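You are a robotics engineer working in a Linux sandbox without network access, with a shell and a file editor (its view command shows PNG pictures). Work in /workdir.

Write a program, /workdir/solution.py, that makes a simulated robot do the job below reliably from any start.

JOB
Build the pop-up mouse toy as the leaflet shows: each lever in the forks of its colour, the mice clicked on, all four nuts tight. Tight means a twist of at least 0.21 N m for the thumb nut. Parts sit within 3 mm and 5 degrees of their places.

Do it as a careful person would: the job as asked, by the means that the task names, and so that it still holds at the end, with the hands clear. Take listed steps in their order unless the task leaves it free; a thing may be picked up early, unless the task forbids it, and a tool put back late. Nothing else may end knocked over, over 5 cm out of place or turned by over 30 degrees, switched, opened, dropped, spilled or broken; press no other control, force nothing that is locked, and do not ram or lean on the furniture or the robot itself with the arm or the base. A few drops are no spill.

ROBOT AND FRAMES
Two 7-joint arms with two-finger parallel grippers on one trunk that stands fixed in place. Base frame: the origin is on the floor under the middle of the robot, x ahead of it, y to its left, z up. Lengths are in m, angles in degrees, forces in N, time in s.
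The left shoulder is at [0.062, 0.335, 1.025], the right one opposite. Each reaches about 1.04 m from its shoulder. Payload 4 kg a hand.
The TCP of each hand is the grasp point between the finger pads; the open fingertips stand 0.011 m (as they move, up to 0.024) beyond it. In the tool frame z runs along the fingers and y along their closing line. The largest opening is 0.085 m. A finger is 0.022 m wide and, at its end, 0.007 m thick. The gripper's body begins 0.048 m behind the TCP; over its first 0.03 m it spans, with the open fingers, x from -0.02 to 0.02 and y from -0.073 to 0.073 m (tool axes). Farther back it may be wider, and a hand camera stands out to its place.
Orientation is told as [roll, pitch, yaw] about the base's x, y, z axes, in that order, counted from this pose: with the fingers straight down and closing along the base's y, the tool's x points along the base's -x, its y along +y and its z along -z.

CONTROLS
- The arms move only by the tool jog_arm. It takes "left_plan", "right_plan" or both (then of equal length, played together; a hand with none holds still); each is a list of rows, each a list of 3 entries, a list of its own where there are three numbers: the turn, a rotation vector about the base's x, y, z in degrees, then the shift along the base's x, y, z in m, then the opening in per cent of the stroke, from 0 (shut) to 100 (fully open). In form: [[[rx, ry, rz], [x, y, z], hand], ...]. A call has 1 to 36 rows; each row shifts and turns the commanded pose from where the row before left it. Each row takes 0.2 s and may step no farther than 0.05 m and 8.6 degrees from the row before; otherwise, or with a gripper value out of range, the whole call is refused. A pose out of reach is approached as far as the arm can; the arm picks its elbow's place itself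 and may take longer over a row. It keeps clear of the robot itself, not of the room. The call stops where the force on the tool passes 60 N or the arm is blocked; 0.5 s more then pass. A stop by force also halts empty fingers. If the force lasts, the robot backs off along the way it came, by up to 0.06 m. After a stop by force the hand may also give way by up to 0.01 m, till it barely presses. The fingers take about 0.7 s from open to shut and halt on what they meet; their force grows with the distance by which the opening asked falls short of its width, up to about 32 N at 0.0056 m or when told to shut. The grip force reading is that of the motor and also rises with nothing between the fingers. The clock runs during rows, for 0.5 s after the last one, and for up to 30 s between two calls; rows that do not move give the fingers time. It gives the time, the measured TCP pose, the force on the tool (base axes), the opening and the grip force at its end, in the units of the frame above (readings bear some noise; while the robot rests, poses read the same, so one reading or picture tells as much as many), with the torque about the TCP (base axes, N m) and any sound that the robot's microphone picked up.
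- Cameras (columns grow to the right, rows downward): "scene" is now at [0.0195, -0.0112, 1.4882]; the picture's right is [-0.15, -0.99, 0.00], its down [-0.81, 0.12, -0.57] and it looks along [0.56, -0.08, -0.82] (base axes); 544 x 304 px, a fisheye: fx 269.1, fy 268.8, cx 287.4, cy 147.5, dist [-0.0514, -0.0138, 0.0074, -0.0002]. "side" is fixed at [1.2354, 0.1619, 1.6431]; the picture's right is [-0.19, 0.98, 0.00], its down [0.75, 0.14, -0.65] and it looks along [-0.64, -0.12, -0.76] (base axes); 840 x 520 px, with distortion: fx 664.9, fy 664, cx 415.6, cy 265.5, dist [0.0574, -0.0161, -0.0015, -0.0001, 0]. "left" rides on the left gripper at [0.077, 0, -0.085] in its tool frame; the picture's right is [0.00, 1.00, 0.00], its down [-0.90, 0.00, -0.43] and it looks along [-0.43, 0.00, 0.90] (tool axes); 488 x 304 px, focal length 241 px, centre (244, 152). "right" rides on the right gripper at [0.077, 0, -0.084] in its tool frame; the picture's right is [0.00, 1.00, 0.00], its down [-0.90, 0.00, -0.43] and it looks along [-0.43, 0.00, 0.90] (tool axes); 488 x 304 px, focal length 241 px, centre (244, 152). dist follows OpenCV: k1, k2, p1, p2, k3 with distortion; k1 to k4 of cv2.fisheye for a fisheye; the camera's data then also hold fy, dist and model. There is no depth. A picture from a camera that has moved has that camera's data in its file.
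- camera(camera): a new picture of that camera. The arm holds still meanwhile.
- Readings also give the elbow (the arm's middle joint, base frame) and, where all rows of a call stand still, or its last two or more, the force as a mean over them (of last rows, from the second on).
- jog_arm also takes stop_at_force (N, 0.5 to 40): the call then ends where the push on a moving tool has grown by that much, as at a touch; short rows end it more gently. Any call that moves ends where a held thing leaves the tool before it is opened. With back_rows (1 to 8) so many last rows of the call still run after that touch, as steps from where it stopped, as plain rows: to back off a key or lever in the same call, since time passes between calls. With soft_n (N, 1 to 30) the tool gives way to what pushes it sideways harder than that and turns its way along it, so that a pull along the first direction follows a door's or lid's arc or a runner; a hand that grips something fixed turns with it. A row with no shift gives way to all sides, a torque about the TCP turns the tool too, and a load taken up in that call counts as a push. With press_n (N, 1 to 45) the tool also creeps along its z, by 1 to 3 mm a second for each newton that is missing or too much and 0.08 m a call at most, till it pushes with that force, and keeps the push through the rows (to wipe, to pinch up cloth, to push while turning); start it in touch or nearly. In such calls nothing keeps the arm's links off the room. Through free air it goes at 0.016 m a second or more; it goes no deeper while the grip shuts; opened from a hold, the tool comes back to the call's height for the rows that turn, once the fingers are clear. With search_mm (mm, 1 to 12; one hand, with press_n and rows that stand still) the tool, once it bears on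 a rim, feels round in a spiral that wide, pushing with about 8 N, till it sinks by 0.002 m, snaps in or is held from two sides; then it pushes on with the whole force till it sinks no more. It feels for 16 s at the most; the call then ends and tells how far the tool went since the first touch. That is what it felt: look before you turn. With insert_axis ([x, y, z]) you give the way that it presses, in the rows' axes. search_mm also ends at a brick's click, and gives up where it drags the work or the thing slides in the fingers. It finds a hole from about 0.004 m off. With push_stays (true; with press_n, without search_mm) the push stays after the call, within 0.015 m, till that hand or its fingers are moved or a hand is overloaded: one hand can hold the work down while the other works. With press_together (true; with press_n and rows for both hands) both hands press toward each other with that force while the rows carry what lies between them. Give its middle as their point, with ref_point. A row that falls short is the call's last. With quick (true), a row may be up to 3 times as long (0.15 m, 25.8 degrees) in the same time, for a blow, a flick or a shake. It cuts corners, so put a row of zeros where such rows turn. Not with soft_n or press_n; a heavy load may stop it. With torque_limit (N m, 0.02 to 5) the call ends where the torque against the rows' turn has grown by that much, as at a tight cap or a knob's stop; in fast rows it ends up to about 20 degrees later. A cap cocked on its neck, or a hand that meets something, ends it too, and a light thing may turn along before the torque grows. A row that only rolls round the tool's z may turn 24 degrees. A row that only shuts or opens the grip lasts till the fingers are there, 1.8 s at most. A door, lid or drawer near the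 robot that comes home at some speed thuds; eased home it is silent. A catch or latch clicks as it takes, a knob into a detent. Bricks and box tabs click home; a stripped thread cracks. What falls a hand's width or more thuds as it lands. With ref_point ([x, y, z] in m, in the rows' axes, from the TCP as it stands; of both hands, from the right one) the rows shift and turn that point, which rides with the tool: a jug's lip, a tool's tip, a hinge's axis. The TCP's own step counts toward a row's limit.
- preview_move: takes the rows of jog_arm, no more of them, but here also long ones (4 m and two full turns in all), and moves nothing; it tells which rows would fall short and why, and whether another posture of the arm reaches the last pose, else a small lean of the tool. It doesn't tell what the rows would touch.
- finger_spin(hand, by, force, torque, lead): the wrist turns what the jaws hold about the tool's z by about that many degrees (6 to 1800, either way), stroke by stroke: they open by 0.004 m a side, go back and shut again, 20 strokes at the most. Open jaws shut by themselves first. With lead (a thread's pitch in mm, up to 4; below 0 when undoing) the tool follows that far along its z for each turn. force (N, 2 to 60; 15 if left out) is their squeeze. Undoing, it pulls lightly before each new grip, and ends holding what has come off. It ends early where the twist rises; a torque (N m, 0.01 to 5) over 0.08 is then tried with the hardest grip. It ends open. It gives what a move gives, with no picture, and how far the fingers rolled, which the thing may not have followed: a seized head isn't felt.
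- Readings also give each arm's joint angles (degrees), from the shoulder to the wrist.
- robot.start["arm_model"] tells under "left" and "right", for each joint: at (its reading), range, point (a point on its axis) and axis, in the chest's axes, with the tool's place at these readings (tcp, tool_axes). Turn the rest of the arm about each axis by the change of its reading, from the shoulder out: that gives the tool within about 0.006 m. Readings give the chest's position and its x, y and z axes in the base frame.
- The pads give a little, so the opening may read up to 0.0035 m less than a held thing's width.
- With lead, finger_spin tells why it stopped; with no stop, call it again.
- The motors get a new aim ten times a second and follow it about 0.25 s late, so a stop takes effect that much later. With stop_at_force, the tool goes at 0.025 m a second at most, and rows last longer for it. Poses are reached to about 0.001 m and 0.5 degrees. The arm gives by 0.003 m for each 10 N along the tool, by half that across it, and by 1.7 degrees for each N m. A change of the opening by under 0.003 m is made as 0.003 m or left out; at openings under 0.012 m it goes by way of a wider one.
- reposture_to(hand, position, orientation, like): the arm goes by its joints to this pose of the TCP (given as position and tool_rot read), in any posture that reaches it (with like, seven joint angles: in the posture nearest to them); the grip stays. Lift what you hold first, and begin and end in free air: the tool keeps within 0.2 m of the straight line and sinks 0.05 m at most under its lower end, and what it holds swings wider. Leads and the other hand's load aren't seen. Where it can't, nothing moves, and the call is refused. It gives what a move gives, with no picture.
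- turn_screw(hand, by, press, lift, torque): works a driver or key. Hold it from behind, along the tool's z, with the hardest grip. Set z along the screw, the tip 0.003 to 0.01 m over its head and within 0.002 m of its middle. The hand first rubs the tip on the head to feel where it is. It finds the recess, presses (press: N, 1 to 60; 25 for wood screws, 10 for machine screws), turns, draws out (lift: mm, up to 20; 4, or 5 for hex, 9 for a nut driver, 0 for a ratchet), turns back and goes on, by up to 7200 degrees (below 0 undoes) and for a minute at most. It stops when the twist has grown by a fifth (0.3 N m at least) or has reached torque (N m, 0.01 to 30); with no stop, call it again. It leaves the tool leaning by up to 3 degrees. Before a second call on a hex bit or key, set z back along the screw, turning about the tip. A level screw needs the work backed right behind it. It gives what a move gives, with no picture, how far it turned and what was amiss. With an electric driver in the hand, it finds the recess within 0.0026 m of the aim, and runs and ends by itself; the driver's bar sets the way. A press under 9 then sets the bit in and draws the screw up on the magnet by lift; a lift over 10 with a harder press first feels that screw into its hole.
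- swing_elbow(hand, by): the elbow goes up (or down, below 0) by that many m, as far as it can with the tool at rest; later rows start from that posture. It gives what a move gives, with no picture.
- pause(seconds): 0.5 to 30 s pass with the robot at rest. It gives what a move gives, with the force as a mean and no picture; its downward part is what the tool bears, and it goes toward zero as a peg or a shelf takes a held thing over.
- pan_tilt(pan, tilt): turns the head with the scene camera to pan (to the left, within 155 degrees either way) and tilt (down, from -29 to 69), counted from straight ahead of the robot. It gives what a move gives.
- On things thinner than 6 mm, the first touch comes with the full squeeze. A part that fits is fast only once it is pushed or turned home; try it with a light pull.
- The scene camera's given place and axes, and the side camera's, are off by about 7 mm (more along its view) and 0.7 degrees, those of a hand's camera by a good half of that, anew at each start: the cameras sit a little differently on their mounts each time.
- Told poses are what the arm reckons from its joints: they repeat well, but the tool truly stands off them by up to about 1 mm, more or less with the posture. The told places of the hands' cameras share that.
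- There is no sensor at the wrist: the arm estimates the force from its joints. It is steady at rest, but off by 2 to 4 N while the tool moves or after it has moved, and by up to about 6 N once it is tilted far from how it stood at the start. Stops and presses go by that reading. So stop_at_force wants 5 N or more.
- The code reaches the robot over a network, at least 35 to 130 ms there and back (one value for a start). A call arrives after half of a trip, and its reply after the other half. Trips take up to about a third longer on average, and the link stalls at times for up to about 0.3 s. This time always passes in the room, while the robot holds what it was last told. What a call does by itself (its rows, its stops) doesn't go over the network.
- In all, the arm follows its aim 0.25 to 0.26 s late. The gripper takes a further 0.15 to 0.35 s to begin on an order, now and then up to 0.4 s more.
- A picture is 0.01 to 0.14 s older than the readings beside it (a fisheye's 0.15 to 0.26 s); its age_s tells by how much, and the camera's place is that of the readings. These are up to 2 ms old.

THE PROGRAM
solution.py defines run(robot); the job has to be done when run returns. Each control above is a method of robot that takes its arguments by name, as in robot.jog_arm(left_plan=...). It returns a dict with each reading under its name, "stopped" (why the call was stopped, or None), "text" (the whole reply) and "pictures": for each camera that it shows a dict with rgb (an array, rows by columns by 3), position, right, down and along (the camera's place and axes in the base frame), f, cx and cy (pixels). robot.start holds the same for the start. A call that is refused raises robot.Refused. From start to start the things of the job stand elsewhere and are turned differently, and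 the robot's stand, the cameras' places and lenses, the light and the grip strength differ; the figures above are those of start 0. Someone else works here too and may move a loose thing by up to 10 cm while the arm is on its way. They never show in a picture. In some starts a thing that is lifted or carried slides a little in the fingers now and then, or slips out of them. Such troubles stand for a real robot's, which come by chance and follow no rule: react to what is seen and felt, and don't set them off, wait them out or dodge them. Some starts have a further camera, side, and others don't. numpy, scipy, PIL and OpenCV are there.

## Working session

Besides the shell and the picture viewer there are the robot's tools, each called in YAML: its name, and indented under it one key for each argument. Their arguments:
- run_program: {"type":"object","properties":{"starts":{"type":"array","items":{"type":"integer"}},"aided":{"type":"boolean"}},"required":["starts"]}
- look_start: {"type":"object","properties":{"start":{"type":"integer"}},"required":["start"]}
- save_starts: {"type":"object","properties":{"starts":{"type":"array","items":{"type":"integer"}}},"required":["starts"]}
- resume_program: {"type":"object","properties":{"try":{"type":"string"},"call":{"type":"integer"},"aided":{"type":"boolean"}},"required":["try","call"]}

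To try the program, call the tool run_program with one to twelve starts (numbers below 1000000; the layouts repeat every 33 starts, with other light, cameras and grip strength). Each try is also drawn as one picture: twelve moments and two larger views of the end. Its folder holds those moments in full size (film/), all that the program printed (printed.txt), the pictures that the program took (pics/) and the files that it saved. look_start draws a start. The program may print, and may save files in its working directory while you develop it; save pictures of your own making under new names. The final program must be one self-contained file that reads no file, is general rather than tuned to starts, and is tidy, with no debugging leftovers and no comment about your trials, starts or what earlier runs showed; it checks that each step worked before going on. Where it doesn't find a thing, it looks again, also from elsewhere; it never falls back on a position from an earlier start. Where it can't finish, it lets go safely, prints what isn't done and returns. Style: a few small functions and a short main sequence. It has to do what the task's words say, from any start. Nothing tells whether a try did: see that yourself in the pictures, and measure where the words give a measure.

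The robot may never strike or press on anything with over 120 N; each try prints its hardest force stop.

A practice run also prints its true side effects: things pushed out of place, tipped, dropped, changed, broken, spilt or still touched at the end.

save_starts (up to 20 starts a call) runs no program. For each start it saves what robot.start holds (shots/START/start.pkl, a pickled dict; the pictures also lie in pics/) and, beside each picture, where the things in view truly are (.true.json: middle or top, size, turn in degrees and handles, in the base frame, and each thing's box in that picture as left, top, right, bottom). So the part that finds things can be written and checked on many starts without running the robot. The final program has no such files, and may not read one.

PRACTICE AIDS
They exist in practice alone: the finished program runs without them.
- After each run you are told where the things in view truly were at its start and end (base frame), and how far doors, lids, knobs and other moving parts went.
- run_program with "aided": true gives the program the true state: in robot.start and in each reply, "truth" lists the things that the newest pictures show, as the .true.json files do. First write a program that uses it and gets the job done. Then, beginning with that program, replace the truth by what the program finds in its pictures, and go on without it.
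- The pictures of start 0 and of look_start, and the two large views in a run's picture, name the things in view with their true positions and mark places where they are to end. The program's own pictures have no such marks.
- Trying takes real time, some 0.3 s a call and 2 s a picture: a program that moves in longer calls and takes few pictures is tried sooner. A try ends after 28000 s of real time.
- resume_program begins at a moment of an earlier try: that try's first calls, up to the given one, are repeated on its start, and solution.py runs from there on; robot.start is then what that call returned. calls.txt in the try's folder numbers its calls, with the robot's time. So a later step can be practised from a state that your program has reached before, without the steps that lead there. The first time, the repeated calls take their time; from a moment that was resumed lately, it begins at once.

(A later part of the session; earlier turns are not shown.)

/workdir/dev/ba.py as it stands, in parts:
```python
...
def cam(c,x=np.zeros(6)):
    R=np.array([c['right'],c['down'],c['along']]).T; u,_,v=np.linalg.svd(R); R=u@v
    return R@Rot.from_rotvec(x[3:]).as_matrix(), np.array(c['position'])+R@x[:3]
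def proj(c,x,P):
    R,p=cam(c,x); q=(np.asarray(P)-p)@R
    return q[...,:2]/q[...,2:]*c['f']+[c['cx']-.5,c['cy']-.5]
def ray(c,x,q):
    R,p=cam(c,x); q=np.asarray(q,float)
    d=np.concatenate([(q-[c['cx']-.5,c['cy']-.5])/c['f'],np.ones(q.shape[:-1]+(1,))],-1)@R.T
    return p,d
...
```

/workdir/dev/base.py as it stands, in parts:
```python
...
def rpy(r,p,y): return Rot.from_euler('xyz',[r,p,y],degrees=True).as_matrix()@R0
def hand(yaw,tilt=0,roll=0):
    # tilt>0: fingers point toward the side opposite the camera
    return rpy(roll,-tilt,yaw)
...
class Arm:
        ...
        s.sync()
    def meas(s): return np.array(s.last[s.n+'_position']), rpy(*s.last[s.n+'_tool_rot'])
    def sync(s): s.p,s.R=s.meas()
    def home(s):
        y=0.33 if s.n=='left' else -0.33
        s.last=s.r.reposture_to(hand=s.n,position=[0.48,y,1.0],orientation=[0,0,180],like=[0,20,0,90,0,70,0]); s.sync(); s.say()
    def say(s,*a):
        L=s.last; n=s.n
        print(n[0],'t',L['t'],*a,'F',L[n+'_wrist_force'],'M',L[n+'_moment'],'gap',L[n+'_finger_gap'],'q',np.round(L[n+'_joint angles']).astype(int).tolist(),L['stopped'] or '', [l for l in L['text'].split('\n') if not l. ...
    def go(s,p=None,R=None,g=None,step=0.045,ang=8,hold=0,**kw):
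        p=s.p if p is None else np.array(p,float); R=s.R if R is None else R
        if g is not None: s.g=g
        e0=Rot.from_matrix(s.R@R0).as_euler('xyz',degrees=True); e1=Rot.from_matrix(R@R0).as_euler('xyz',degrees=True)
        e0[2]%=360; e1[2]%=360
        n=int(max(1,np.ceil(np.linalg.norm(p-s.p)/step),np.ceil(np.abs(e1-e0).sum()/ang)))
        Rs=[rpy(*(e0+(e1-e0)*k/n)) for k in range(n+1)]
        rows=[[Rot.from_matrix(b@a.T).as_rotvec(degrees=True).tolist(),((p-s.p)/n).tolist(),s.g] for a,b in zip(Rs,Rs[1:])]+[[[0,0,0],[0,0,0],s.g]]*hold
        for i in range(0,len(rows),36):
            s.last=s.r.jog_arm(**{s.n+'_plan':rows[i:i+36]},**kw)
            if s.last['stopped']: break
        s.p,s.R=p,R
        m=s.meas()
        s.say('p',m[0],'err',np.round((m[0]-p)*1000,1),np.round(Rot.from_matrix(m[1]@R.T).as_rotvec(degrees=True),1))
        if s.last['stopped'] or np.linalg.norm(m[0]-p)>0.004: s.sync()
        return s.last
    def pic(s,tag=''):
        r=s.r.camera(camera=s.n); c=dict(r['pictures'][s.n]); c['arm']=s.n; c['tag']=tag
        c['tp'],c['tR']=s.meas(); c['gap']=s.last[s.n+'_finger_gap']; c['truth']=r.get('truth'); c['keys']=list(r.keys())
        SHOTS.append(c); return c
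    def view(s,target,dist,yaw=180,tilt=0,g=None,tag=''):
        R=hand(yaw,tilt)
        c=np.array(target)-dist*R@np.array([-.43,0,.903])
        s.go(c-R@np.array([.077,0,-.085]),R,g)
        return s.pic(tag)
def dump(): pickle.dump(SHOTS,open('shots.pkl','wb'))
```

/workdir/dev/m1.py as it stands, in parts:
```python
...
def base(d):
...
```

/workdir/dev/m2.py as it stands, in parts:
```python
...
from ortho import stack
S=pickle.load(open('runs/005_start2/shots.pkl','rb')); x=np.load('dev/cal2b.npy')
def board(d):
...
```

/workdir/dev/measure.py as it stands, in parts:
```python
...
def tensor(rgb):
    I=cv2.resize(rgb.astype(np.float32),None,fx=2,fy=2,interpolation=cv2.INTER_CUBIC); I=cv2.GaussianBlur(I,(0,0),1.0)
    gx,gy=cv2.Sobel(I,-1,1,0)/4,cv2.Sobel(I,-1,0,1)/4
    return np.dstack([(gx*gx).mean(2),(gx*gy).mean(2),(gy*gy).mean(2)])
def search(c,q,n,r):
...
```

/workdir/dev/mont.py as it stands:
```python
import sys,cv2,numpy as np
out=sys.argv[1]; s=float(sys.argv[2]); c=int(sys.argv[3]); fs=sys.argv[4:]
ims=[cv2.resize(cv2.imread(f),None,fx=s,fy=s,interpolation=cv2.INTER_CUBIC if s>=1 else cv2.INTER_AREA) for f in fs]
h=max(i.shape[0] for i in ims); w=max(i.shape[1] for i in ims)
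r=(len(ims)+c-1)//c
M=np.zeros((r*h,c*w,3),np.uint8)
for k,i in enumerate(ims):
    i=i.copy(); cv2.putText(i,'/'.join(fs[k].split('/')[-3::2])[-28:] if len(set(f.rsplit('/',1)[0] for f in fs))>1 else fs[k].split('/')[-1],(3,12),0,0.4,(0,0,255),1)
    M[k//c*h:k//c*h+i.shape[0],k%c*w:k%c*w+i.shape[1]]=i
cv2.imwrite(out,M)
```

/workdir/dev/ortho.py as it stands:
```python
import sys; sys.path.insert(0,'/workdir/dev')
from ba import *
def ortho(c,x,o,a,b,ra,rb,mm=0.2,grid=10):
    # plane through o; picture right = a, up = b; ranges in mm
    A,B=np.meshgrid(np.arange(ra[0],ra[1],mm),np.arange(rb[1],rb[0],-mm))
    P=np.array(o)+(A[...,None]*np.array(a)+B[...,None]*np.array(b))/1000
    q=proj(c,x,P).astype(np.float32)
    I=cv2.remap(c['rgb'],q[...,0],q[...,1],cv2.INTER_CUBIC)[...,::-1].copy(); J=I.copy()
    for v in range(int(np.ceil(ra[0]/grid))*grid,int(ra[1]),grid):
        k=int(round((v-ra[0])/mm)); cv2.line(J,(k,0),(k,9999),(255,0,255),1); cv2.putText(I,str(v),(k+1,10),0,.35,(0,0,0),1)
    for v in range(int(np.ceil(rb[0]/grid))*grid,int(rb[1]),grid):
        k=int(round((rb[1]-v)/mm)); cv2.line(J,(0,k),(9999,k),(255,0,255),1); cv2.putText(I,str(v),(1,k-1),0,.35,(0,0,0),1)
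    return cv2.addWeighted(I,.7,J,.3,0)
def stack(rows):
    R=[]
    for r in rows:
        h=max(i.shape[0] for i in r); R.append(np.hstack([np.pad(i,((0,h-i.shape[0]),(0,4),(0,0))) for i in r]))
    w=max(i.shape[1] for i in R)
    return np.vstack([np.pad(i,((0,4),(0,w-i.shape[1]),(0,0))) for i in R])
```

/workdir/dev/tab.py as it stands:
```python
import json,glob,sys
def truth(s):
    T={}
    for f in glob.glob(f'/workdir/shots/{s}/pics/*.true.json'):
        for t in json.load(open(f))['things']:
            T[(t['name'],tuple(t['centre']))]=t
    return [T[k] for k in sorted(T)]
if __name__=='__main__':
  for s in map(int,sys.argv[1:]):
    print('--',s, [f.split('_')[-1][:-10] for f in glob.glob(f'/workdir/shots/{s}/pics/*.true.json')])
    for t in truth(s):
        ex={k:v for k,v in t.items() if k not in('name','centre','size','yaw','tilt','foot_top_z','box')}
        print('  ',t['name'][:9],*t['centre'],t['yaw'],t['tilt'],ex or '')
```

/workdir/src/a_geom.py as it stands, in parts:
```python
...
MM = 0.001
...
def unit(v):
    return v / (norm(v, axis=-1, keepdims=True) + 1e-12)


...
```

View /tmp/a.png

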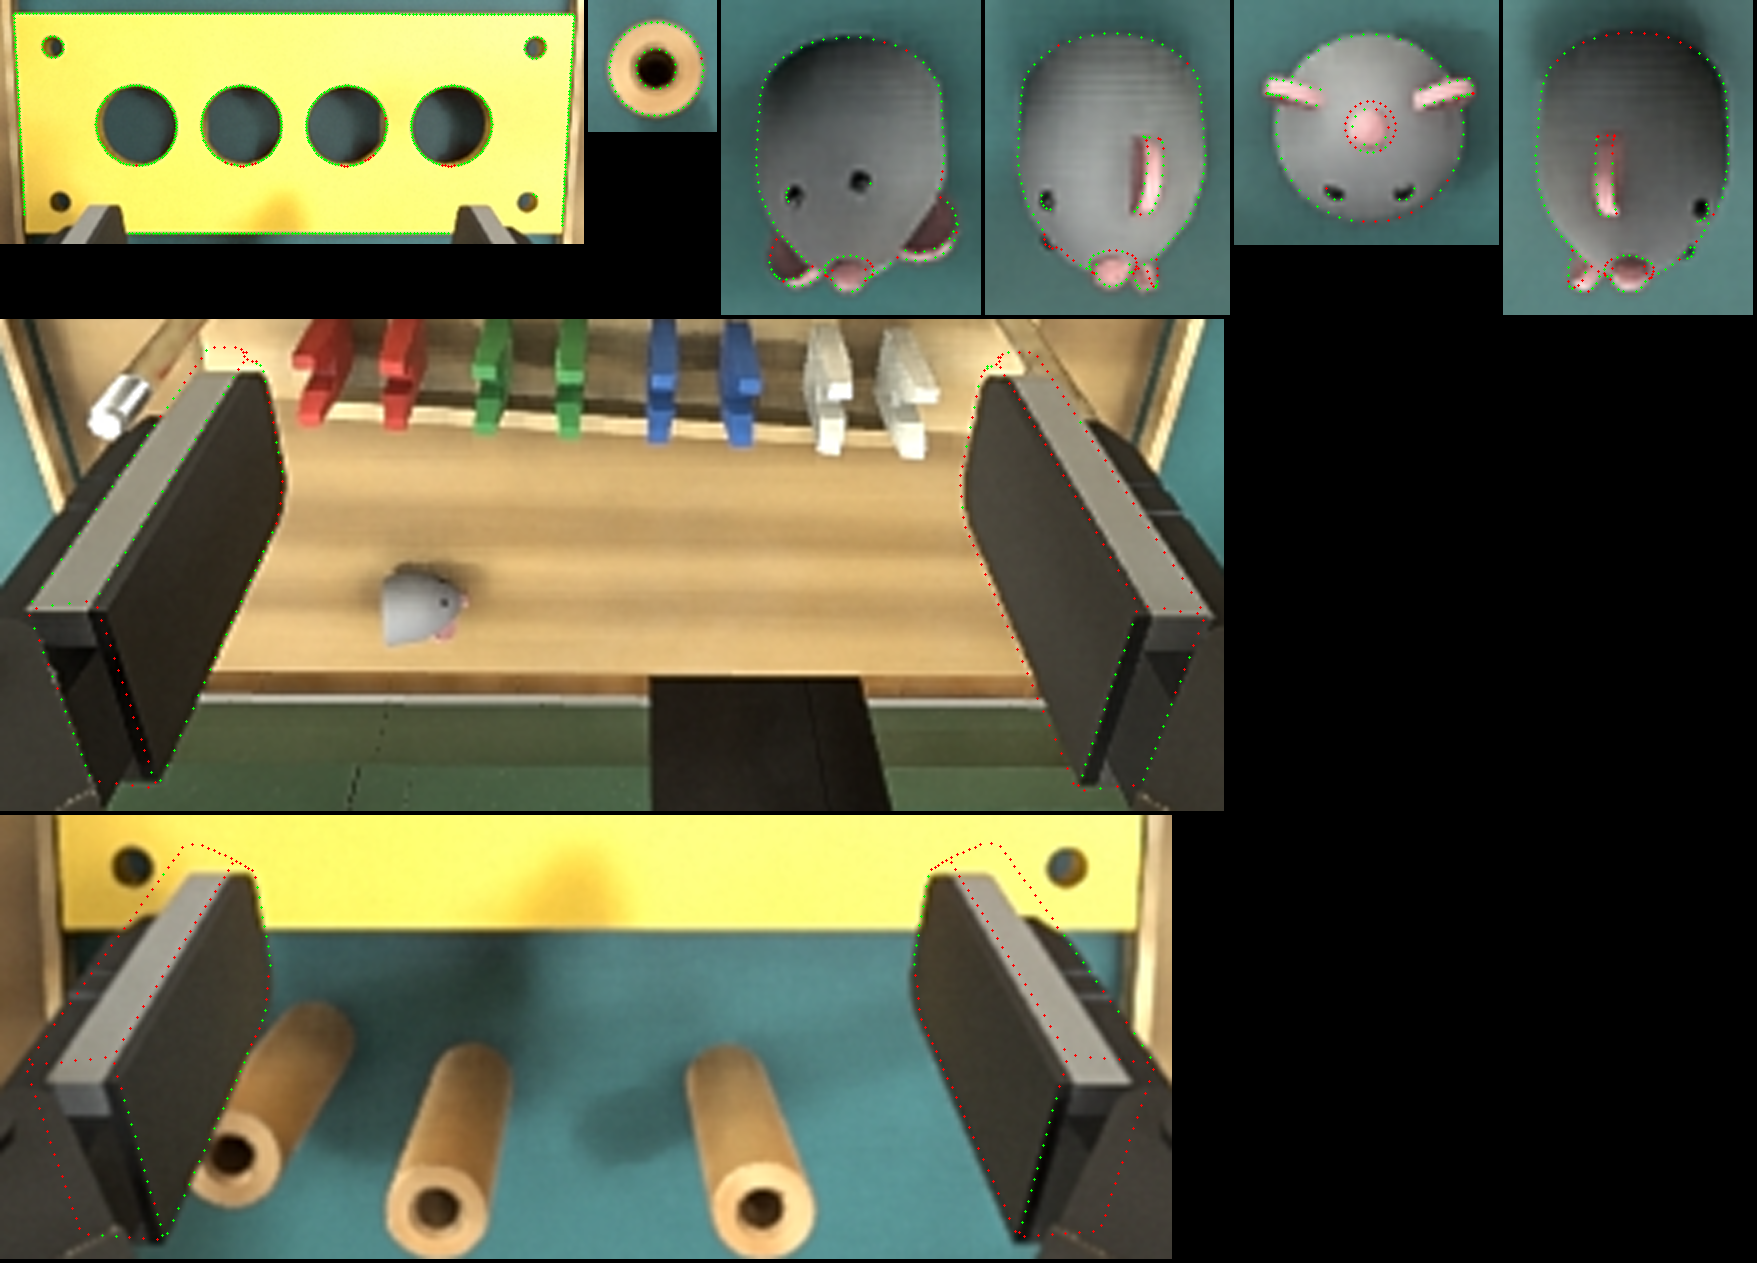

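```bash
cd /workdir; python3 - <<'E'
import sys; sys.path.insert(0,'/workdir/dev')
from ba import *
S=pickle.load(open('runs/005_start2/shots.pkl','rb'))
N=np.array([[0,1,0],[-.903,0,-.43],[-.43,0,.903]]).T
for c in S[::2]:
    R,p=cam(c); print(c['arm'][0],np.round(c['tR'].T@(p-c['tp'])*1000,1),np.round(p-c['tp']-c['tR']@[.077,0,-.0845],4)*1000,Rot.from_matrix((c['tR']@N).T@R).as_rotvec(degrees=True).round(2),np.round(Rot.from_matrix(c['tR']@np.diag([-1,1,-1])).as_euler('xyz',degrees=True)),c['age_s'])
E
```

```text
l [ 76.7   1.4 -85.2] [-0.2 -1.4  0.7] [-0.03  0.09  0.04] [   0.   -0. -180.] 0.042
l [ 76.4   1.  -85.1] [-1.   0.5  0.6] [ 0.07 -0.02 -0.04] [ 0. -0. 90.] 0.034
l [ 76.6   0.8 -85.4] [ 0.8 -0.4  0.9] [-0.15  0.02  0.06] [  0.  -0. -90.] 0.02
l [ 76.9   1.  -84.8] [-0.8 -0.6  0.3] [ 0.04  0.1  -0.02] [  0. -10. 130.] 0.037
l [ 76.2   0.7 -84.9] [-0.9 -0.7  0.1] [-0.07  0.12 -0.15] [  0.  25. 180.] 0.021
l [ 76.7   0.9 -85.5] [-0.9  0.6  0.8] [ 0.11  0.01 -0.05] [-0. 25. 90.] 0.039
l [ 76.5   1.1 -85.5] [-0.7 -1.1  0.9] [-0.01  0.14  0.02] [ -0.  10. 180.] 0.04
l [ 76.6   0.9 -84.6] [0.6 0.7 0.2] [-0.09  0.04 -0.24] [ -0. -20. -20.] 0.03
l [ 76.5   1.1 -85.3] [ 1.1 -0.1  0.9] [-0.14  0.08 -0.12] [  0. -25. -90.] 0.04
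l [ 76.3   0.7 -85.3] [-0.7  0.2  1. ] [ 0.06  0.06 -0.04] [ -0. -25. 100.] 0.043
l [ 76.3   1.1 -85. ] [-0.2 -1.3  0.6] [-0.02  0.05 -0.  ] [  -0.  -10. -160.] 0.031
r [ 75.9   0.1 -84.7] [-1.1 -0.1 -0.2] [ 0.15  0.17 -0.06] [ -0.  20. 180.] 0.039
r [ 77.    0.5 -84.5] [ 0.5  0.  -0. ] [-0.12  0.03  0.  ] [ -0.  -0. -90.] 0.015
r [ 77.2   0.2 -84.2] [-0.2  0.1 -0.4] [ 0.03 -0.03 -0.12] [ -0. -25.  30.] 0.024
r [ 76.6   0.6 -84.6] [-0.6  0.4 -0.1] [ 0.07  0.15 -0.01] [-1. 25. 90.] 0.043
r [ 76.9   0.9 -84.6] [ 0.9 -0.   0.1] [-0.13 -0.02  0.02] [ -0. -20. -90.] 0.029
```

```bash
cd /workdir; cat > dev/fing.py <<'E'
from measure import *
from base import rpy
from ortho import stack
np.set_printoptions(suppress=True,linewidth=200)
def toolcam(c,R,p):
    d=dict(c); d['position']=R.T@(np.array(c['position'])-p)
    for k in('right','down','along'): d[k]=R.T@np.array(c[k])
    return d
V=[]
for s in range(33):
    st=pickle.load(open(f'shots/{s}/start.pkl','rb'))
    for n in('left','right'): V.append(toolcam(st['pictures'][n],rpy(*st[n+'_tool_rot']),np.array(st[n+'_position']))); V[-1]['id']=(s,n)
segs=[((548,53),(595,53),'x',10),((607,68),(625,155),'y',-42.55),((620,195),(505,448),'y',-42.55),((573,63),(431,286),'x',11),((533,64),(372,284),'x',11),((376,292),(422,292),'x',11),
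 ((475,108),(428,157),'x',8),((405,192),(325,292),'x',8),((300,305),(258,321),'x',15),((250,326),(205,366),'x',15),((185,379),(112,400),'x',12),((70,372),(20,371),'x',18)]
x2=np.load('dev/cal2b.npy'); c=V[4]
E=[]
for a,b,ax,v in segs:
    for q in(a,b):
        p,d=ba.ray(c,x2,[(q[0]+.5)/4-.5,(q[1]+.5)/4-.5+180]); k='xyz'.index(ax); E.append((p+d*(v*MM-p[k])/d[k])/MM)
E0=np.array(E).reshape(-1,2,3); E=E0.copy()
t=np.linspace(0,1,7)[:,None,None]
def pts(E):
    P=(E[:,0]*(1-t)+E[:,1]*t).reshape(-1,3); T=np.tile(E[:,1]-E[:,0],(7,1)); m=np.array([1,-1,1])
    return np.vstack([P,P*m])*MM,unit(np.vstack([T,T*m]))
def cal(w): return np.r_[w[:3]*MM,np.radians(w[3:])]
def pn(c,w,P,T):
    q=ba.proj(c,cal(w),P); tt=unit(ba.proj(c,cal(w),P+T*1e-4)-q); return q,tt[:,::-1]*[1,-1]
W=np.zeros((66,6)); P,T=pts(E)
for i,c in enumerate(V):
    c['rgb']=(np.sqrt(np.minimum(c['rgb'].max(2),130)/130)*255)[...,None].repeat(3,2); c['J']=tensor(c['rgb']); G=cv2.GaussianBlur(c['J'],(0,0),2)
    g=np.array(list(product(np.arange(-8,8.1,.8),np.arange(-8,8.1,.8),np.arange(-9,9.1,1.5))))
    R,p=ba.cam(c); Q=((P-p)@R)[None]-g[:,None]*MM; q=((Q[...,:2]/Q[...,2:]*c['f']+[243.5,151.5])*2+.5).astype(np.float32)
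    n=pn(c,W[i],P,T)[1]; J=cv2.remap(G,q[...,0],q[...,1],cv2.INTER_LINEAR)
    gn=J[...,0]*n[:,0]**2+2*J[...,1]*n[:,0]*n[:,1]+J[...,2]*n[:,1]**2; gg=np.sqrt(np.maximum(gn-1.5*(J[...,0]+J[...,2]-gn),0))
    W[i,:3]=g[(gg/(gg+15)).mean(1).argmax()]
for r in(3,2,2,1.5,1.5):
    P,T=pts(E); obs=[]
    for i,c in enumerate(V):
        q,n=pn(c,W[i],P,T); off,w=search(c,q,n,r); w=w*(q>2).all(1)*(q<[485,301]).all(1); obs.append((q+off[:,None]*n,n,w))
    pe=np.full(E.shape,1/4.); pe[1:3,:,1]=30; pe[3:6,:,0]=3
    def res(v):
        E=v[:E0.size].reshape(E0.shape); W=v[E0.size:].reshape(-1,6); P,_=pts(E); o=[]
        for c,w,(q,n,ww) in zip(V,W,obs):
            e=((ba.proj(c,cal(w),P)-q)*n).sum(1); o.append(e*ww/np.sqrt(1+(e/(r/4))**2)/.35)
        return np.concatenate(o+[((E-E0)*pe).ravel(),(W/[2.5,2.5,2.5,.3,.3,.3]).ravel()])
    v=np.r_[E.ravel(),W.ravel()]
    for it in range(3):
        r0=res(v); J=np.zeros((len(r0),len(v)))
        for j in range(E0.size): u=v.copy(); u[j]+=1e-3; J[:,j]=(res(u)-r0)/1e-3
        own=np.r_[np.repeat(np.arange(66),len(P)),np.full(E0.size,-1),np.repeat(np.arange(66),6)]
        for k in range(6):
            u=v.copy(); u[E0.size+k::6]+=1e-3; d=(res(u)-r0)/1e-3
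            for i in range(66): J[own==i,E0.size+6*i+k]=d[own==i]
        v=v-np.linalg.solve(J.T@J,J.T@r0)
    E=v[:E0.size].reshape(E0.shape); W=v[E0.size:].reshape(-1,6)
e=res(v)[:66*len(P)].reshape(66,2,7,-1)*.35
print('seg rms',np.sqrt((e**2).mean((0,1,2))).round(2)); print('img rms',np.sqrt((e**2).mean((1,2,3))).round(2))
print(np.round(E.reshape(-1,6),2).tolist()); print('mean L',W[::2].mean(0).round(2),'R',W[1::2].mean(0).round(2),'sd',W.std(0).round(2)); print(W[4:6].round(2),W[:2].round(2))
np.save('dev/fingW.npy',W); np.save('dev/fingE.npy',E)
E
time python3 dev/fing.py
```

```text
seg rms [0.16 0.2  0.24 0.1  0.2  0.13 0.18 0.19 0.26 0.09 0.15 0.13]
img rms [0.16 0.2  0.17 0.19 0.17 0.17 0.19 0.19 0.19 0.17 0.16 0.15 0.18 0.19 0.18 0.18 0.18 0.16 0.16 0.19 0.16 0.21 0.18 0.17 0.17 0.2  0.16 0.15 0.17 0.2  0.16 0.23 0.16 0.15 0.16 0.2  0.19 0.17 0.17
 0.15 0.14 0.16 0.16 0.17 0.18 0.2  0.22 0.21 0.18 0.2  0.17 0.17 0.17 0.16 0.17 0.18 0.16 0.2  0.16 0.17 0.17 0.16 0.16 0.17 0.16 0.2 ]
[[9.91, -49.02, 7.09, 9.96, -43.93, 6.92], [7.36, -42.54, 10.19, -5.19, -42.54, 10.22], [-11.36, -42.55, 6.45, -11.46, -42.54, -25.34], [11.06, -43.16, 4.17, 11.19, -43.06, -25.89], [11.06, -48.11, 5.33, 11.06, -48.35, -24.02], [10.97, -48.32, -27.69, 10.86, -44.66, -27.51], [11.61, -49.8, 0.05, 11.86, -55.3, -4.99], [7.56, -54.24, -12.83, 7.03, -54.72, -24.96], [25.71, -34.86, -33.13, 25.13, -34.06, -29.96], [13.15, -43.37, -30.69, 13.13, -43.45, -34.27], [19.74, -38.04, -30.86, 18.11, -41.43, -31.22], [11.52, -68.22, -34.57, 10.48, -70.75, -33.17]]
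mean L [-0.24  0.73  1.02  0.09 -0.12 -0.08] R [-0.49  1.87  0.71  0.16 -0.07 -0.02] sd [2.64 2.04 3.82 0.24 0.22 0.2 ]
[[ 0.37  1.41  1.89 -0.02 -0.07 -0.14]
 [ 0.57  4.57 -5.93  0.12  0.22  0.01]] [[-1.57 -1.51  3.86  0.38 -0.03 -0.36]
 [ 0.95  1.92 -3.84 -0.12 -0.39 -0.17]]
real	0m15.160s
user	0m16.596s
sys	0m1.161s
```

```bash
cd /workdir; python3 dev/tab.py 30; python3 - <<'E'
import re
s=open('dev/base.py').read()
s=s.replace("        p=s.p if p is None else np.array(p,float); R=s.R if R is None else R\n","        p=s.p if p is None else np.array(p,float); R=s.R if R is None else R\n        s.sync()\n")
s=s.replace("l.startswith(('left_','right_','t:','chest','head'))","l.startswith(('left_','right_','t:','chest','head','left joints','right joints'))")
s=s.replace("s.go(c-R@np.array([.077,0,-.085]),R,g)","s.go(c-R@np.array([.077,0,-.085]),R,g,hold=1)")
open('dev/base.py','w').write(s)
E
cat dev/base.py > solution.py; cat >> solution.py <<'E'
def run(robot):
    L=Arm(robot,'left'); R=Arm(robot,'right')
    L.home(); R.home()
    # wrist spin pictures
    for A,p in((L,[0.7,0.2,0.92]),(R,[0.72,-0.2,0.92])):
        for yaw in(180,90,270,135,225):
            A.go(p,hand(yaw),hold=2); A.pic('spin')
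        A.go([0.5,0.33 if A is L else -0.33,1.0],hand(180))
    L.go([0.5,0.12,0.93],hand(180))
    R.go([0.5,-0.1,1.0],hand(270,0)); R.go([0.5,-0.05,0.98],hand(270,62),hold=2); R.pic('hand')
    L.go(R=hand(90),hold=2); R.pic('hand')
    for g in(50,30,10,0):
        L.go(g=g,hold=4); R.pic('hand'); L.pic('fingers')
    R.go([0.5,-0.33,1.0],hand(180))
    L.go([0.6,0.04,0.85],hand(180),g=30)
    L.go([0.6,0.04,0.79],hold=0); L.go(hold=0); L.go(hold=2); L.go(hold=2)
    for k in range(3): L.go(L.p+[0.0005,0,0]); 
    for g in(100,30,0):
        L.go([0.6,0.04,0.782],g=g,hold=3)
        L.go([0.6,0.04,0.755],step=0.002,stop_at_force=5); L.last=robot.pause(seconds=0.5); L.say(L.meas()[0])
    L.go([0.6,0.04,0.86],g=46)
    L.go([0.707,-0.04,0.86],hand(180,-25))
    L.go([0.703,-0.04,0.797],g=46); L.pic('grab')
    L.go(g=0,hold=4)
    L.go([0.62,-0.04,0.797],step=0.01); L.pic('grab')
    L.go(g=46,hold=3); L.go([0.6,-0.04,0.9]); L.pic('grab')
    dump()
E
```

```text
-- 30 ['side', 'scene', 'right', 'left']
   blue padd 0.754 0.169 0.78 -90.0 0 
   cheese bo 0.775 -0.34 0.775 -87.0 0 
   green pad 0.771 0.415 0.767 -89.0 6 
   mouse hea 0.534 0.301 0.76 108.0 103 
   mouse hea 0.555 0.202 0.764 -140.0 69 
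   mouse hea 0.582 0.372 0.766 61.0 90 
   mouse hea 0.62 0.297 0.768 -90.0 0 
   red paddl 0.754 0.233 0.78 -90.0 0 
   thumb nut 0.552 -0.49 0.76 -44.0 23 
   thumb nut 0.59 -0.08 0.757 104.0 0 
   toy base 0.75 -0.04 0.795 -90.0 0 
   white pad 0.754 0.297 0.78 -90.0 0 
   wooden sp 0.61 -0.27 0.783 -63.0 0 
   wooden sp 0.678 -0.313 0.783 -87.0 0 
   wooden sp 0.682 -0.377 0.783 -87.0 0 
   wooden sp 0.685 -0.224 0.783 -55.0 0 
```

```bash
cd /workdir; sed -i 's/\[0.6,0.04,/[0.645,0.06,/g; s/\[0.62,-0.04,0.797\]/[0.64,-0.04,0.797]/' solution.py
```

```text
(no output)
```

run_program:
  starts: [30]
  aided: true

```text
start 30: the program ran to its end; ended at 115 s after 70 calls; force stops 0; side effects: toy base is still touched; picture: runs/006_start30/film.png
truly, at the start (base frame, m): toy base middle [0.75, -0.04, 0.795], turned -90.0 degrees; red paddle lever middle [0.754, 0.233, 0.78], turned -90.0 degrees; green paddle lever middle [0.771, 0.415, 0.767], turned -89.0 degrees; blue paddle lever middle [0.754, 0.169, 0.78], turned -90.0 degrees; white paddle lever middle [0.754, 0.297, 0.78], turned -90.0 degrees; wooden spacer middle [0.685, -0.224, 0.783], turned -55.0 degrees; wooden spacer middle [0.678, -0.313, 0.783], turned -87.0 degrees; wooden spacer middle [0.682, -0.377, 0.783], turned -87.0 degrees; wooden spacer middle [0.61, -0.27, 0.783], turned -63.0 degrees; cheese board middle [0.775, -0.34, 0.775], turned -87.0 degrees; mouse head middle [0.582, 0.372, 0.766], turned 61.0 degrees; mouse head middle [0.62, 0.297, 0.768], turned -90.0 degrees; mouse head middle [0.534, 0.301, 0.76], turned 108.0 degrees; mouse head middle [0.555, 0.202, 0.764], turned -140.0 degrees; thumb nut middle [0.59, -0.08, 0.757], turned 104.0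 degrees; thumb nut middle [0.552, -0.49, 0.76], turned -44.0 degrees
truly, at the end (base frame, m): toy base middle [0.653, -0.041, 0.899], turned -90.0 degrees; red paddle lever middle [0.754, 0.233, 0.78], turned -90.0 degrees; green paddle lever middle [0.771, 0.415, 0.767], turned -89.0 degrees; blue paddle lever middle [0.754, 0.169, 0.78], turned -90.0 degrees; white paddle lever middle [0.754, 0.297, 0.78], turned -90.0 degrees; wooden spacer middle [0.685, -0.224, 0.783], turned -55.0 degrees; wooden spacer middle [0.678, -0.313, 0.783], turned -87.0 degrees; wooden spacer middle [0.682, -0.377, 0.783], turned -87.0 degrees; wooden spacer middle [0.61, -0.27, 0.783], turned -63.0 degrees; cheese board middle [0.775, -0.34, 0.775], turned -87.0 degrees; mouse head middle [0.582, 0.372, 0.766], turned 61.0 degrees; mouse head middle [0.62, 0.297, 0.768], turned -90.0 degrees; mouse head middle [0.534, 0.301, 0.76], turned 108.0 degrees; mouse head middle [0.555, 0.202, 0.764], turned -140.0 degrees; thumb nut middle [0.59, -0.08, 0.757], turned 104.0 degrees; thumb nut middle [0.552, -0.49, 0.76], turned -44.0 degrees
7]  []
l t 98.8 p [0.6449 0.0601 0.7739] err [-0.1  0.1 18.9] [ 0.  -0.1  0.4] F [-1.4, 0.2, -1.1] M [-0.03, -0.09, 0.17] gap 0.0252 q [23, 61, -4, 57, 4, 62, -27] stopped in row 7 (left hand): the force on the tool changed by as much as was asked; the commanded pose now lies on the row's line, as far along as the tool got ["stopped in row 7 (left hand): the force on the tool changed by as much as was asked; the commanded pose now lies on the row's line, as far along as the tool got"]
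l t 99.8 [0.6451 0.06   0.774 ] F [-1.1, 0.1, -1.7] M [-0.06, -0.09, 0.17] gap 0.0252 q [23, 61, -4, 57, 4, 62, -27]  []
l t 101.2 p [0.6453 0.0601 0.7818] err [ 0.3  0.1 -0.2] [ 0.  -0.1 -0.4] F [-0.3, -0.1, -1.0] M [0.02, -0.02, 0.1] gap 0.0 q [23, 60, -4, 57, 4, 63, -26]  []
l t 103.0 p [0.6447 0.0603 0.7739] err [-0.3  0.3 18.9] [ 0.   0.  -0.4] F [-1.6, 1.5, 0.8] M [-0.15, -0.21, 0.1] gap 0.0 q [23, 61, -4, 57, 4, 62, -26] stopped in row 7 (left hand): the force on the tool changed by as much as was asked; the commanded pose now lies on the row's line, as far along as the tool got ["stopped in row 7 (left hand): the force on the tool changed by as much as was asked; the commanded pose now lies on the row's line, as far along as the tool got"]
l t 104.1 [0.6448 0.0602 0.7739] F [-1.2, 1.2, 0.5] M [-0.15, -0.21, 0.11] gap 0.0 q [23, 61, -4, 57, 4, 62, -26]  []
l t 105.5 p [0.6452 0.0598 0.8602] err [ 0.2 -0.2  0.2] [ 0.  -0.1  0.5] F [-1.8, 0.7, -1.5] M [-0.04, -0.38, 0.06] gap 0.0388 q [23, 55, -4, 53, 3, 72, -26]  []
l t 106.8 p [ 0.7065 -0.0394  0.8596] err [-0.5  0.6 -0.4] [ 0.   0.3 -0.1] F [0.2, 0.9, 0.1] M [-0.23, 0.02, -0.02] gap 0.0388 q [38, 55, 6, 58, 12, 47, -42]  []
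l t 107.8 p [ 0.7044 -0.0407  0.8032] err [ 1.4 -0.7  6.2] [-0.1 -0.6 -0.2] F [-1.3, 3.3, 5.0] M [-0.39, -0.35, 0.0] gap 0.0388 q [39, 59, 8, 62, 13, 39, -45]  []
l t 110.2 p [ 0.7046 -0.0401  0.8015] err [ 0.2  0.6 -1.7] [0.2 0.1 0.2] F [0.8, 3.3, 6.7] M [-0.21, -0.04, 0.18] gap 0.032 q [39, 59, 8, 62, 13, 39, -45]  []
l t 112.2 p [ 0.6404 -0.039   0.793 ] err [ 0.4  1.  -4. ] [0.1 0.3 0.2] F [2.5, -1.8, -3.3] M [0.42, -0.26, 0.31] gap 0.032 q [45, 54, 11, 76, 14, 31, -51]  []
l t 113.9 p [ 0.6386 -0.0391  0.7926] err [-1.8 -0.1 -0.4] [ 0.  -0.  -0.3] F [2.0, 1.0, -3.2] M [0.2, -0.21, 0.21] gap 0.0364 q [45, 54, 11, 77, 14, 31, -51]  []
l t 115.1 p [ 0.599  -0.04    0.8965] err [-1.   0.  -3.5] [ 0.2  0.6 -0.2] F [0.4, 1.3, -6.9] M [-0.15, 0.2, 0.04] gap 0.0364 q [48, 42, 11, 79, 13, 42, -50]  []
```

```bash
cd /workdir; D=$(ls -d runs/*start30); sed -n '15,42p' $D/printed.txt | sed 's/ M \[[^]]*\]//; s/q \[[^]]*\]//' | cut -c1-150; python3 - <<'E'
import sys,glob; sys.path.insert(0,'/workdir/dev')
from ortho import *
S=pickle.load(open(glob.glob('runs/*start30/shots.pkl')[0],'rb'))
H=[c for c in S if c['tag']=='hand']; z=np.zeros(6)
im=[ortho(H[i],z,[.5,.12,.93],[1,0,0],[0,0,1],(-130,130),(-40,230),.5,20) for i in(0,1,3)]
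F=[c['rgb'][...,::-1] for c in S if c['tag'] in('fingers','grab')]
cv2.imwrite('/tmp/a.png',stack([im,[F[0],F[1],F[3]],F[4:7]]))
E
```

```text
l t 61.7 p [0.4998 0.1214 0.9312] err [-0.2  1.4  1.2] [-0.1  0.  -0.1] F [-0.4, 0.5, -2.3] gap 0.0852   []
r t 65.4 p [ 0.4999 -0.1003  1.0006] err [-0.1 -0.3  0.6] [ 0.1  0.3 -0.1] F [0.2, 0.2, -1.0] gap 0.0852   []
r t 66.5 p [ 0.5001 -0.0843  0.9931] err [  0.1 -34.3  13.1] [41.7  0.2 -0.4] F [1.4, 1.4, -0.8] gap 0.0852   ['right hand out of reach, approached as
l t 70.7 p [0.4992 0.1188 0.9287] err [-0.8 -1.2 -1.3] [-0.  -0.1 -0.2] F [-0.2, -1.2, -2.6] gap 0.0852   []
l t 72.3 p [0.5004 0.1203 0.9309] err [0.4 0.3 0.9] [ 0.  -0.1  0.3] F [-1.4, 0.6, -0.8] gap 0.0424   []
l t 73.9 p [0.4996 0.1199 0.9295] err [-0.4 -0.1 -0.5] [-0.  -0.1 -0.2] F [-2.1, 0.2, -0.8] gap 0.0256   []
l t 75.6 p [0.5001 0.1199 0.9297] err [ 0.1 -0.1 -0.3] [-0.  -0.1 -0.2] F [-1.6, 0.2, -0.4] gap 0.0088   []
l t 77.2 p [0.4999 0.1197 0.9304] err [-0.1 -0.3  0.4] [-0.1  0.2  0.3] F [-1.6, 1.1, -0.8] gap 0.0   []
r t 80.7 p [ 0.5001 -0.3308  1.0002] err [ 0.1 -0.8  0.2] [-0.   0.2  0.1] F [-1.2, 0.8, -0.8] gap 0.0852   []
l t 83.6 p [0.6456 0.0595 0.8503] err [ 0.6 -0.5  0.3] [ 0.   0.2 -0.1] F [-0.4, 0.8, -1.3] gap 0.026   []
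l t 84.6 p [0.6443 0.0609 0.789 ] err [-0.7  0.9 -1. ] [-0.  -0.1 -0.2] F [-0.4, 2.2, 0.6] gap 0.026   []
l t 85.3 p [0.6454 0.0599 0.7908] err [ 0.4 -0.1  0.8] [ 0.  -0.1  0.3] F [-0.8, 1.9, -1.7] gap 0.026   []
l t 86.5 p [0.6454 0.06   0.7895] err [ 0.4  0.  -0.5] [-0.  -0.1 -0.2] F [-0.3, 2.1, -0.6] gap 0.026   []
l t 87.6 p [0.6445 0.0598 0.7908] err [-0.5 -0.2  0.8] [ 0.  -0.1  0.3] F [-0.8, 2.6, 0.0] gap 0.026   []
l t 88.3 p [0.6455 0.0599 0.7894] err [ 0.  -0.1 -0.6] [-0.1  0.3 -0.1] F [-1.0, 1.8, -0.1] gap 0.026   []
l t 89.1 p [0.6462 0.0598 0.7907] err [ 0.2 -0.2  0.7] [-0.  -0.3 -0.2] F [-0.1, 1.1, -1.2] gap 0.026   []
l t 89.8 p [0.646  0.0605 0.7894] err [-0.5  0.5 -0.6] [-0.   0.2  0.2] F [-0.6, 1.0, -2.1] gap 0.026   []
l t 91.2 p [0.6456 0.0595 0.7824] err [ 0.6 -0.5  0.4] [ 0.   0.1 -0.2] F [-1.3, 2.1, -2.3] gap 0.0852   []
l t 94.4 p [0.6454 0.0596 0.7609] err [ 0.4 -0.4  5.9] [ 0.   0.1 -0.2] F [-0.9, 2.5, -0.1] gap 0.0852  stopped in row 13 (left hand): the force on th
l t 95.4 [0.6454 0.0596 0.7609] F [-0.9, 2.5, -0.2] gap 0.0852   []
l t 96.8 p [0.6453 0.06   0.782 ] err [0.3 0.  0. ] [ 0.  -0.2  0.4] F [0.2, 0.5, -3.1] gap 0.0252   []
l t 98.8 p [0.6449 0.0601 0.7739] err [-0.1  0.1 18.9] [ 0.  -0.1  0.4] F [-1.4, 0.2, -1.1] gap 0.0252  stopped in row 7 (left hand): the force on the
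l t 99.8 [0.6451 0.06   0.774 ] F [-1.1, 0.1, -1.7] gap 0.0252   []
l t 101.2 p [0.6453 0.0601 0.7818] err [ 0.3  0.1 -0.2] [ 0.  -0.1 -0.4] F [-0.3, -0.1, -1.0] gap 0.0   []
l t 103.0 p [0.6447 0.0603 0.7739] err [-0.3  0.3 18.9] [ 0.   0.  -0.4] F [-1.6, 1.5, 0.8] gap 0.0  stopped in row 7 (left hand): the force on the to
l t 104.1 [0.6448 0.0602 0.7739] F [-1.2, 1.2, 0.5] gap 0.0   []
l t 105.5 p [0.6452 0.0598 0.8602] err [ 0.2 -0.2  0.2] [ 0.  -0.1  0.5] F [-1.8, 0.7, -1.5] gap 0.0388   []
l t 106.8 p [ 0.7065 -0.0394  0.8596] err [-0.5  0.6 -0.4] [ 0.   0.3 -0.1] F [0.2, 0.9, 0.1] gap 0.0388   []
```

View /tmp/a.png

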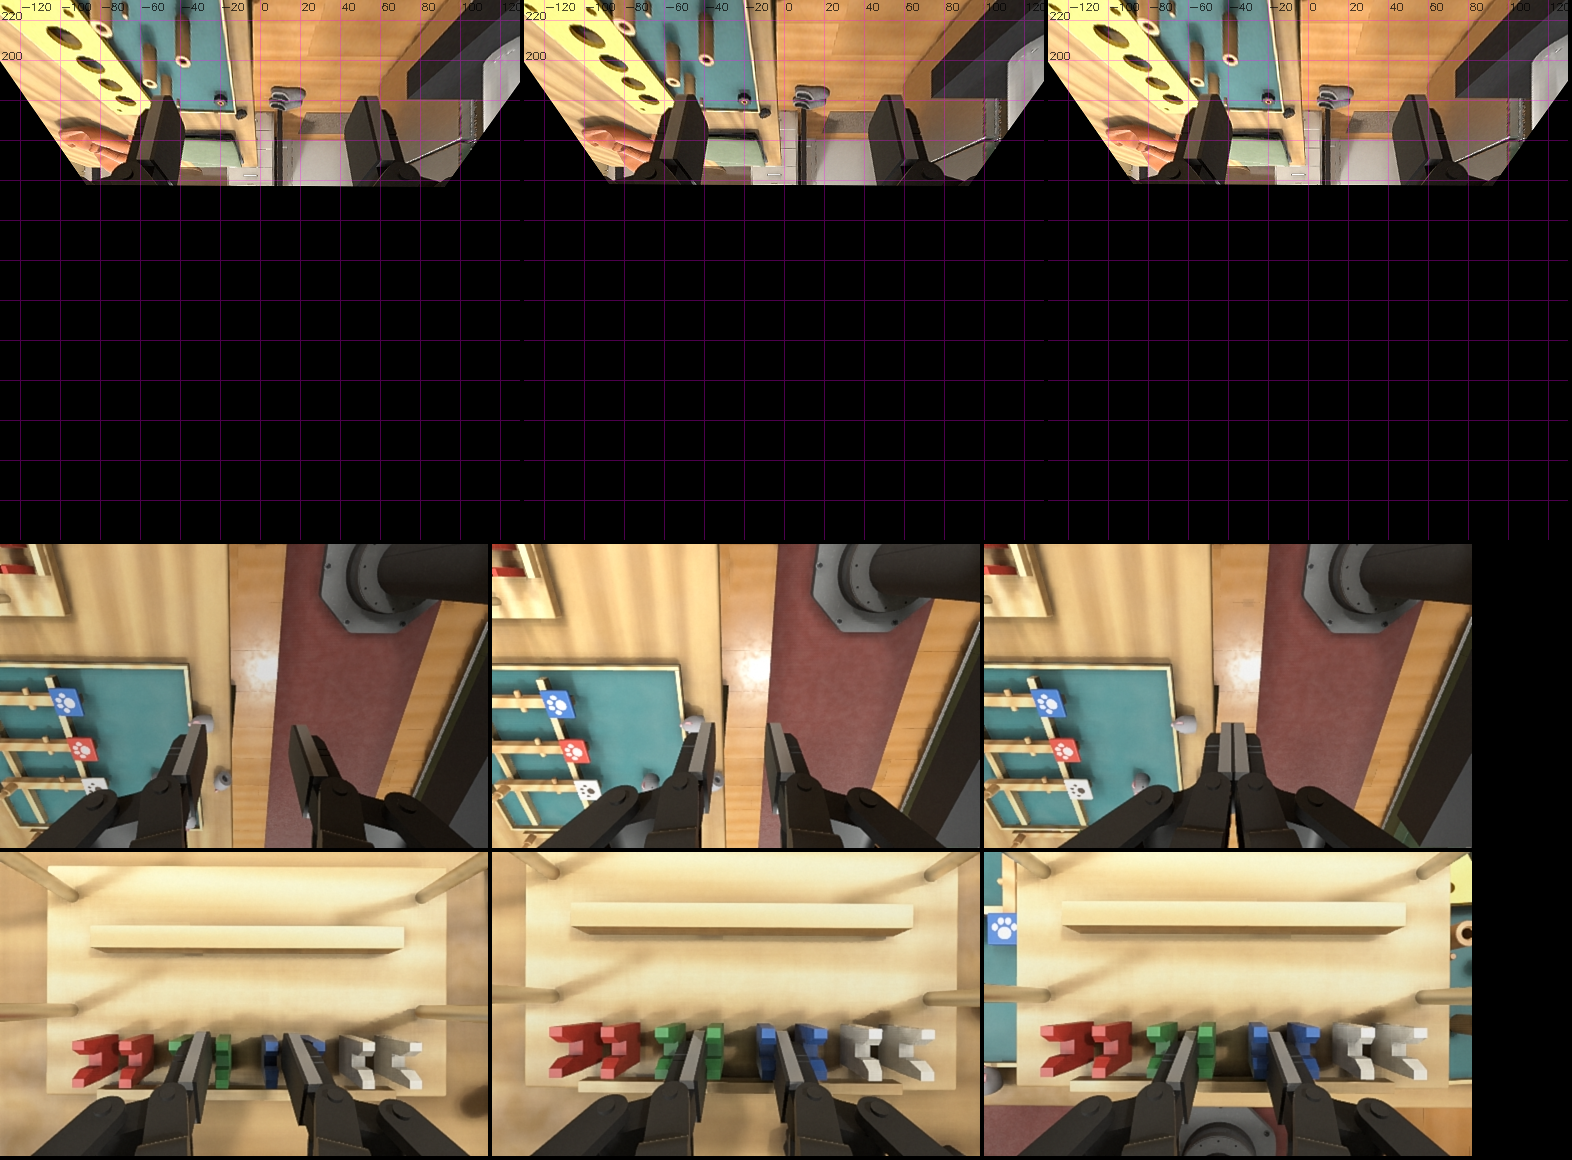

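```bash
cd /workdir; ls runs/006_start30/film; python3 - <<'E'
import cv2,glob
fs=sorted(glob.glob('/workdir/runs/006_start30/film/*'))
print([cv2.imread(f).shape for f in fs][-3:])
E
sed -n 17p runs/006_start30/printed.txt | cut -c100-600; python3 dev/mont.py /tmp/a.png 0.9 2 $(ls runs/006_start30/film/* | sed -n '8p;9p;13p;14p')
```

```text
00_0s.png
01_16s.png
02_22s.png
03_35s.png
04_49s.png
05_57s.png
06_71s.png
07_77s.png
08_89s.png
09_100s.png
10_106s.png
11_115s.png
[(400, 640, 3), (400, 640, 3), (400, 640, 3)]
[-0.19, 0.22, -0.06] gap 0.0852 q [30, 40, -17, 65, 25, 92, 43]  ['right hand out of reach, approached as far as the arm can: row 3 (row 3: the arm would meet the other arm; short by 0.003 m and 3.0 degrees)']
```

View /tmp/a.png

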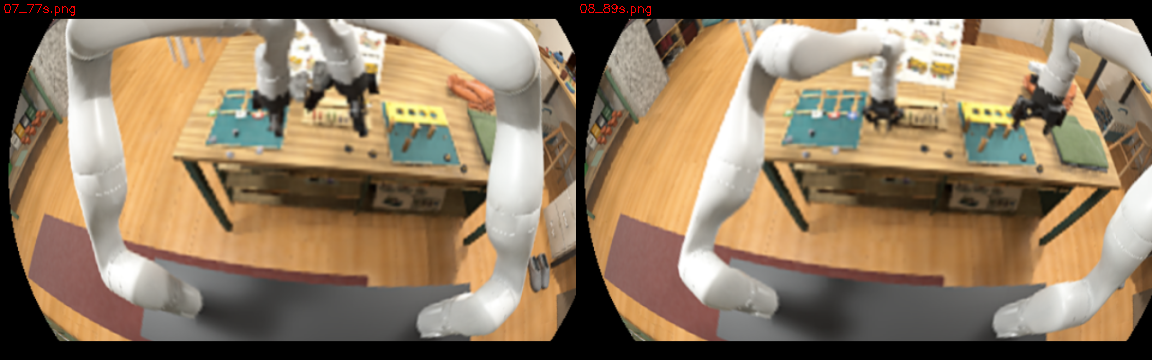

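```bash
cd /workdir; python3 - <<'E'
import sys; sys.path[:0]=['/workdir/dev','/workdir/src']
from ba import *
from tab import truth
import collections
np.set_printoptions(suppress=True,linewidth=200)
W=np.load('dev/fingW.npy'); W[:,1]-=1.2
D=collections.defaultdict(list)
for s in range(33):
    st=pickle.load(open(f'shots/{s}/start.pkl','rb'))
    for j,n in enumerate(('left','right')):
        c=st['pictures'][n]; x=np.r_[W[2*s+j,:3]/1000,np.radians(W[2*s+j,3:])]
        def add(k,P):
            q=proj(c,x,np.array(P)).round().astype(int)
            if 2<q[0]<485 and 2<q[1]<186 or (175<q[0]<310 and 2<q[1]<300): D[k].append(c['rgb'][q[1],q[0]])
        for t in truth(s):
            p=np.array(t['centre']); a=np.radians(t['yaw']+90); U=np.array([np.cos(a),np.sin(a),0]); V=np.array([-U[1],U[0],0]); Z=np.array([0,0,1])
            k=t['name']
            if 'lever' in k and t['tilt']<3:
                add(k[:4],p-U*.066+V*.012-Z*.002); add('bar',p+U*.02-Z*.006)
                if k[:3]=='red': add('paw',p-U*.06-Z*.002)
            if 'mouse' in k and t['tilt']>60: add('mouse',p)
            if 'nut' in k and t['tilt']==0: add('nut',p+Z*.007+V*.0095);add('nut',p+Z*.007-V*.0095)
            if 'spacer' in k and t['tilt']==0: add('hole',p+Z*.028); add('ring',p+Z*.028+U*.0075)
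            if 'board' in k: add('board',p+U*.033); add('board',p-U*.033); add('teal',p-U*.15+V*.09-Z*.02)
            if 'base' in k:
                add('plate',p-Z*.033); add('table',p-Z*.045-U*.1); add('table',p-Z*.045-U*.16)
                for i,kk in enumerate(('fwhite','fblue','fgreen','fred')): add(kk,p-Z*.008-U*.051+V*((i-1.5)*.046+.0105))
for k,v in D.items():
    v=np.array(v,np.float32)[None]/255; h=cv2.cvtColor(v,cv2.COLOR_RGB2HSV)[0]; h[:,0]=(h[:,0]+60)%360-60
    print(f'{k:7s}',len(h),'H',np.percentile(h[:,0],[1,10,50,90,99]).round(),'S',np.percentile(h[:,1],[1,10,50,90,99]).round(2),'V',np.percentile(h[:,2],[1,10,50,90,99]).round(2))
E
```

```text
blue    32 H [201. 214. 217. 217. 219.] S [0.33 0.48 0.54 0.59 0.6 ] V [0.49 0.56 0.78 0.91 0.97]
mouse   116 H [-60. -14.  17. 218. 279.] S [0.01 0.03 0.06 0.14 0.17] V [0.52 0.58 0.7  0.83 0.88]
red     35 H [2. 4. 5. 7. 8.] S [0.43 0.57 0.64 0.69 0.71] V [0.74 0.83 0.93 0.99 1.  ]
bar     83 H [29. 32. 37. 54. 60.] S [0.23 0.29 0.4  0.49 0.55] V [0.77 0.83 0.98 1.   1.  ]
paw     37 H [-14.   0.  20.  60. 210.] S [0.   0.01 0.03 0.07 0.14] V [0.82 0.91 1.   1.   1.  ]
table   123 H [29. 31. 33. 36. 41.] S [0.24 0.4  0.46 0.52 0.56] V [0.49 0.58 0.76 0.92 1.  ]
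whit    31 H [  0.   0.  52. 180. 215.] S [0.   0.   0.01 0.05 0.13] V [0.8  0.89 0.99 1.   1.  ]
teal    49 H [ 38. 162. 177. 183. 189.] S [0.17 0.25 0.31 0.37 0.41] V [0.14 0.35 0.49 0.64 0.71]
nut     123 H [ 10.  22.  33.  48. 148.] S [0.03 0.07 0.19 0.36 0.52] V [0.24 0.29 0.41 0.61 0.77]
fwhite  37 H [10. 30. 34. 48. 60.] S [0.01 0.06 0.17 0.28 0.32] V [0.38 0.46 0.75 0.96 1.  ]
hole    113 H [ 0. 21. 30. 34. 38.] S [0.37 0.47 0.73 1.   1.  ] V [0.07 0.14 0.3  0.66 0.95]
ring    112 H [28. 31. 35. 51. 72.] S [0.14 0.24 0.38 0.49 0.57] V [0.4  0.61 0.91 1.   1.  ]
board   49 H [39. 44. 51. 60. 68.] S [0.18 0.25 0.56 0.66 0.7 ] V [0.78 0.9  0.99 1.   1.  ]
plate   23 H [31. 34. 39. 42. 60.] S [0.12 0.32 0.37 0.46 0.47] V [0.71 0.73 0.89 1.   1.  ]
fblue   35 H [214. 217. 220. 223. 233.] S [0.22 0.33 0.46 0.62 0.66] V [0.21 0.35 0.47 0.57 0.8 ]
fgreen  33 H [ 86.  96. 107. 117. 120.] S [0.28 0.31 0.45 0.58 0.66] V [0.19 0.3  0.41 0.6  0.67]
fred    37 H [ 4.  5.  7. 11. 14.] S [0.5  0.55 0.73 0.85 0.97] V [0.41 0.47 0.64 0.86 0.95]
gree    4 H [105. 110. 124. 126. 127.] S [0.3  0.34 0.44 0.46 0.46] V [0.55 0.56 0.63 0.75 0.77]
```

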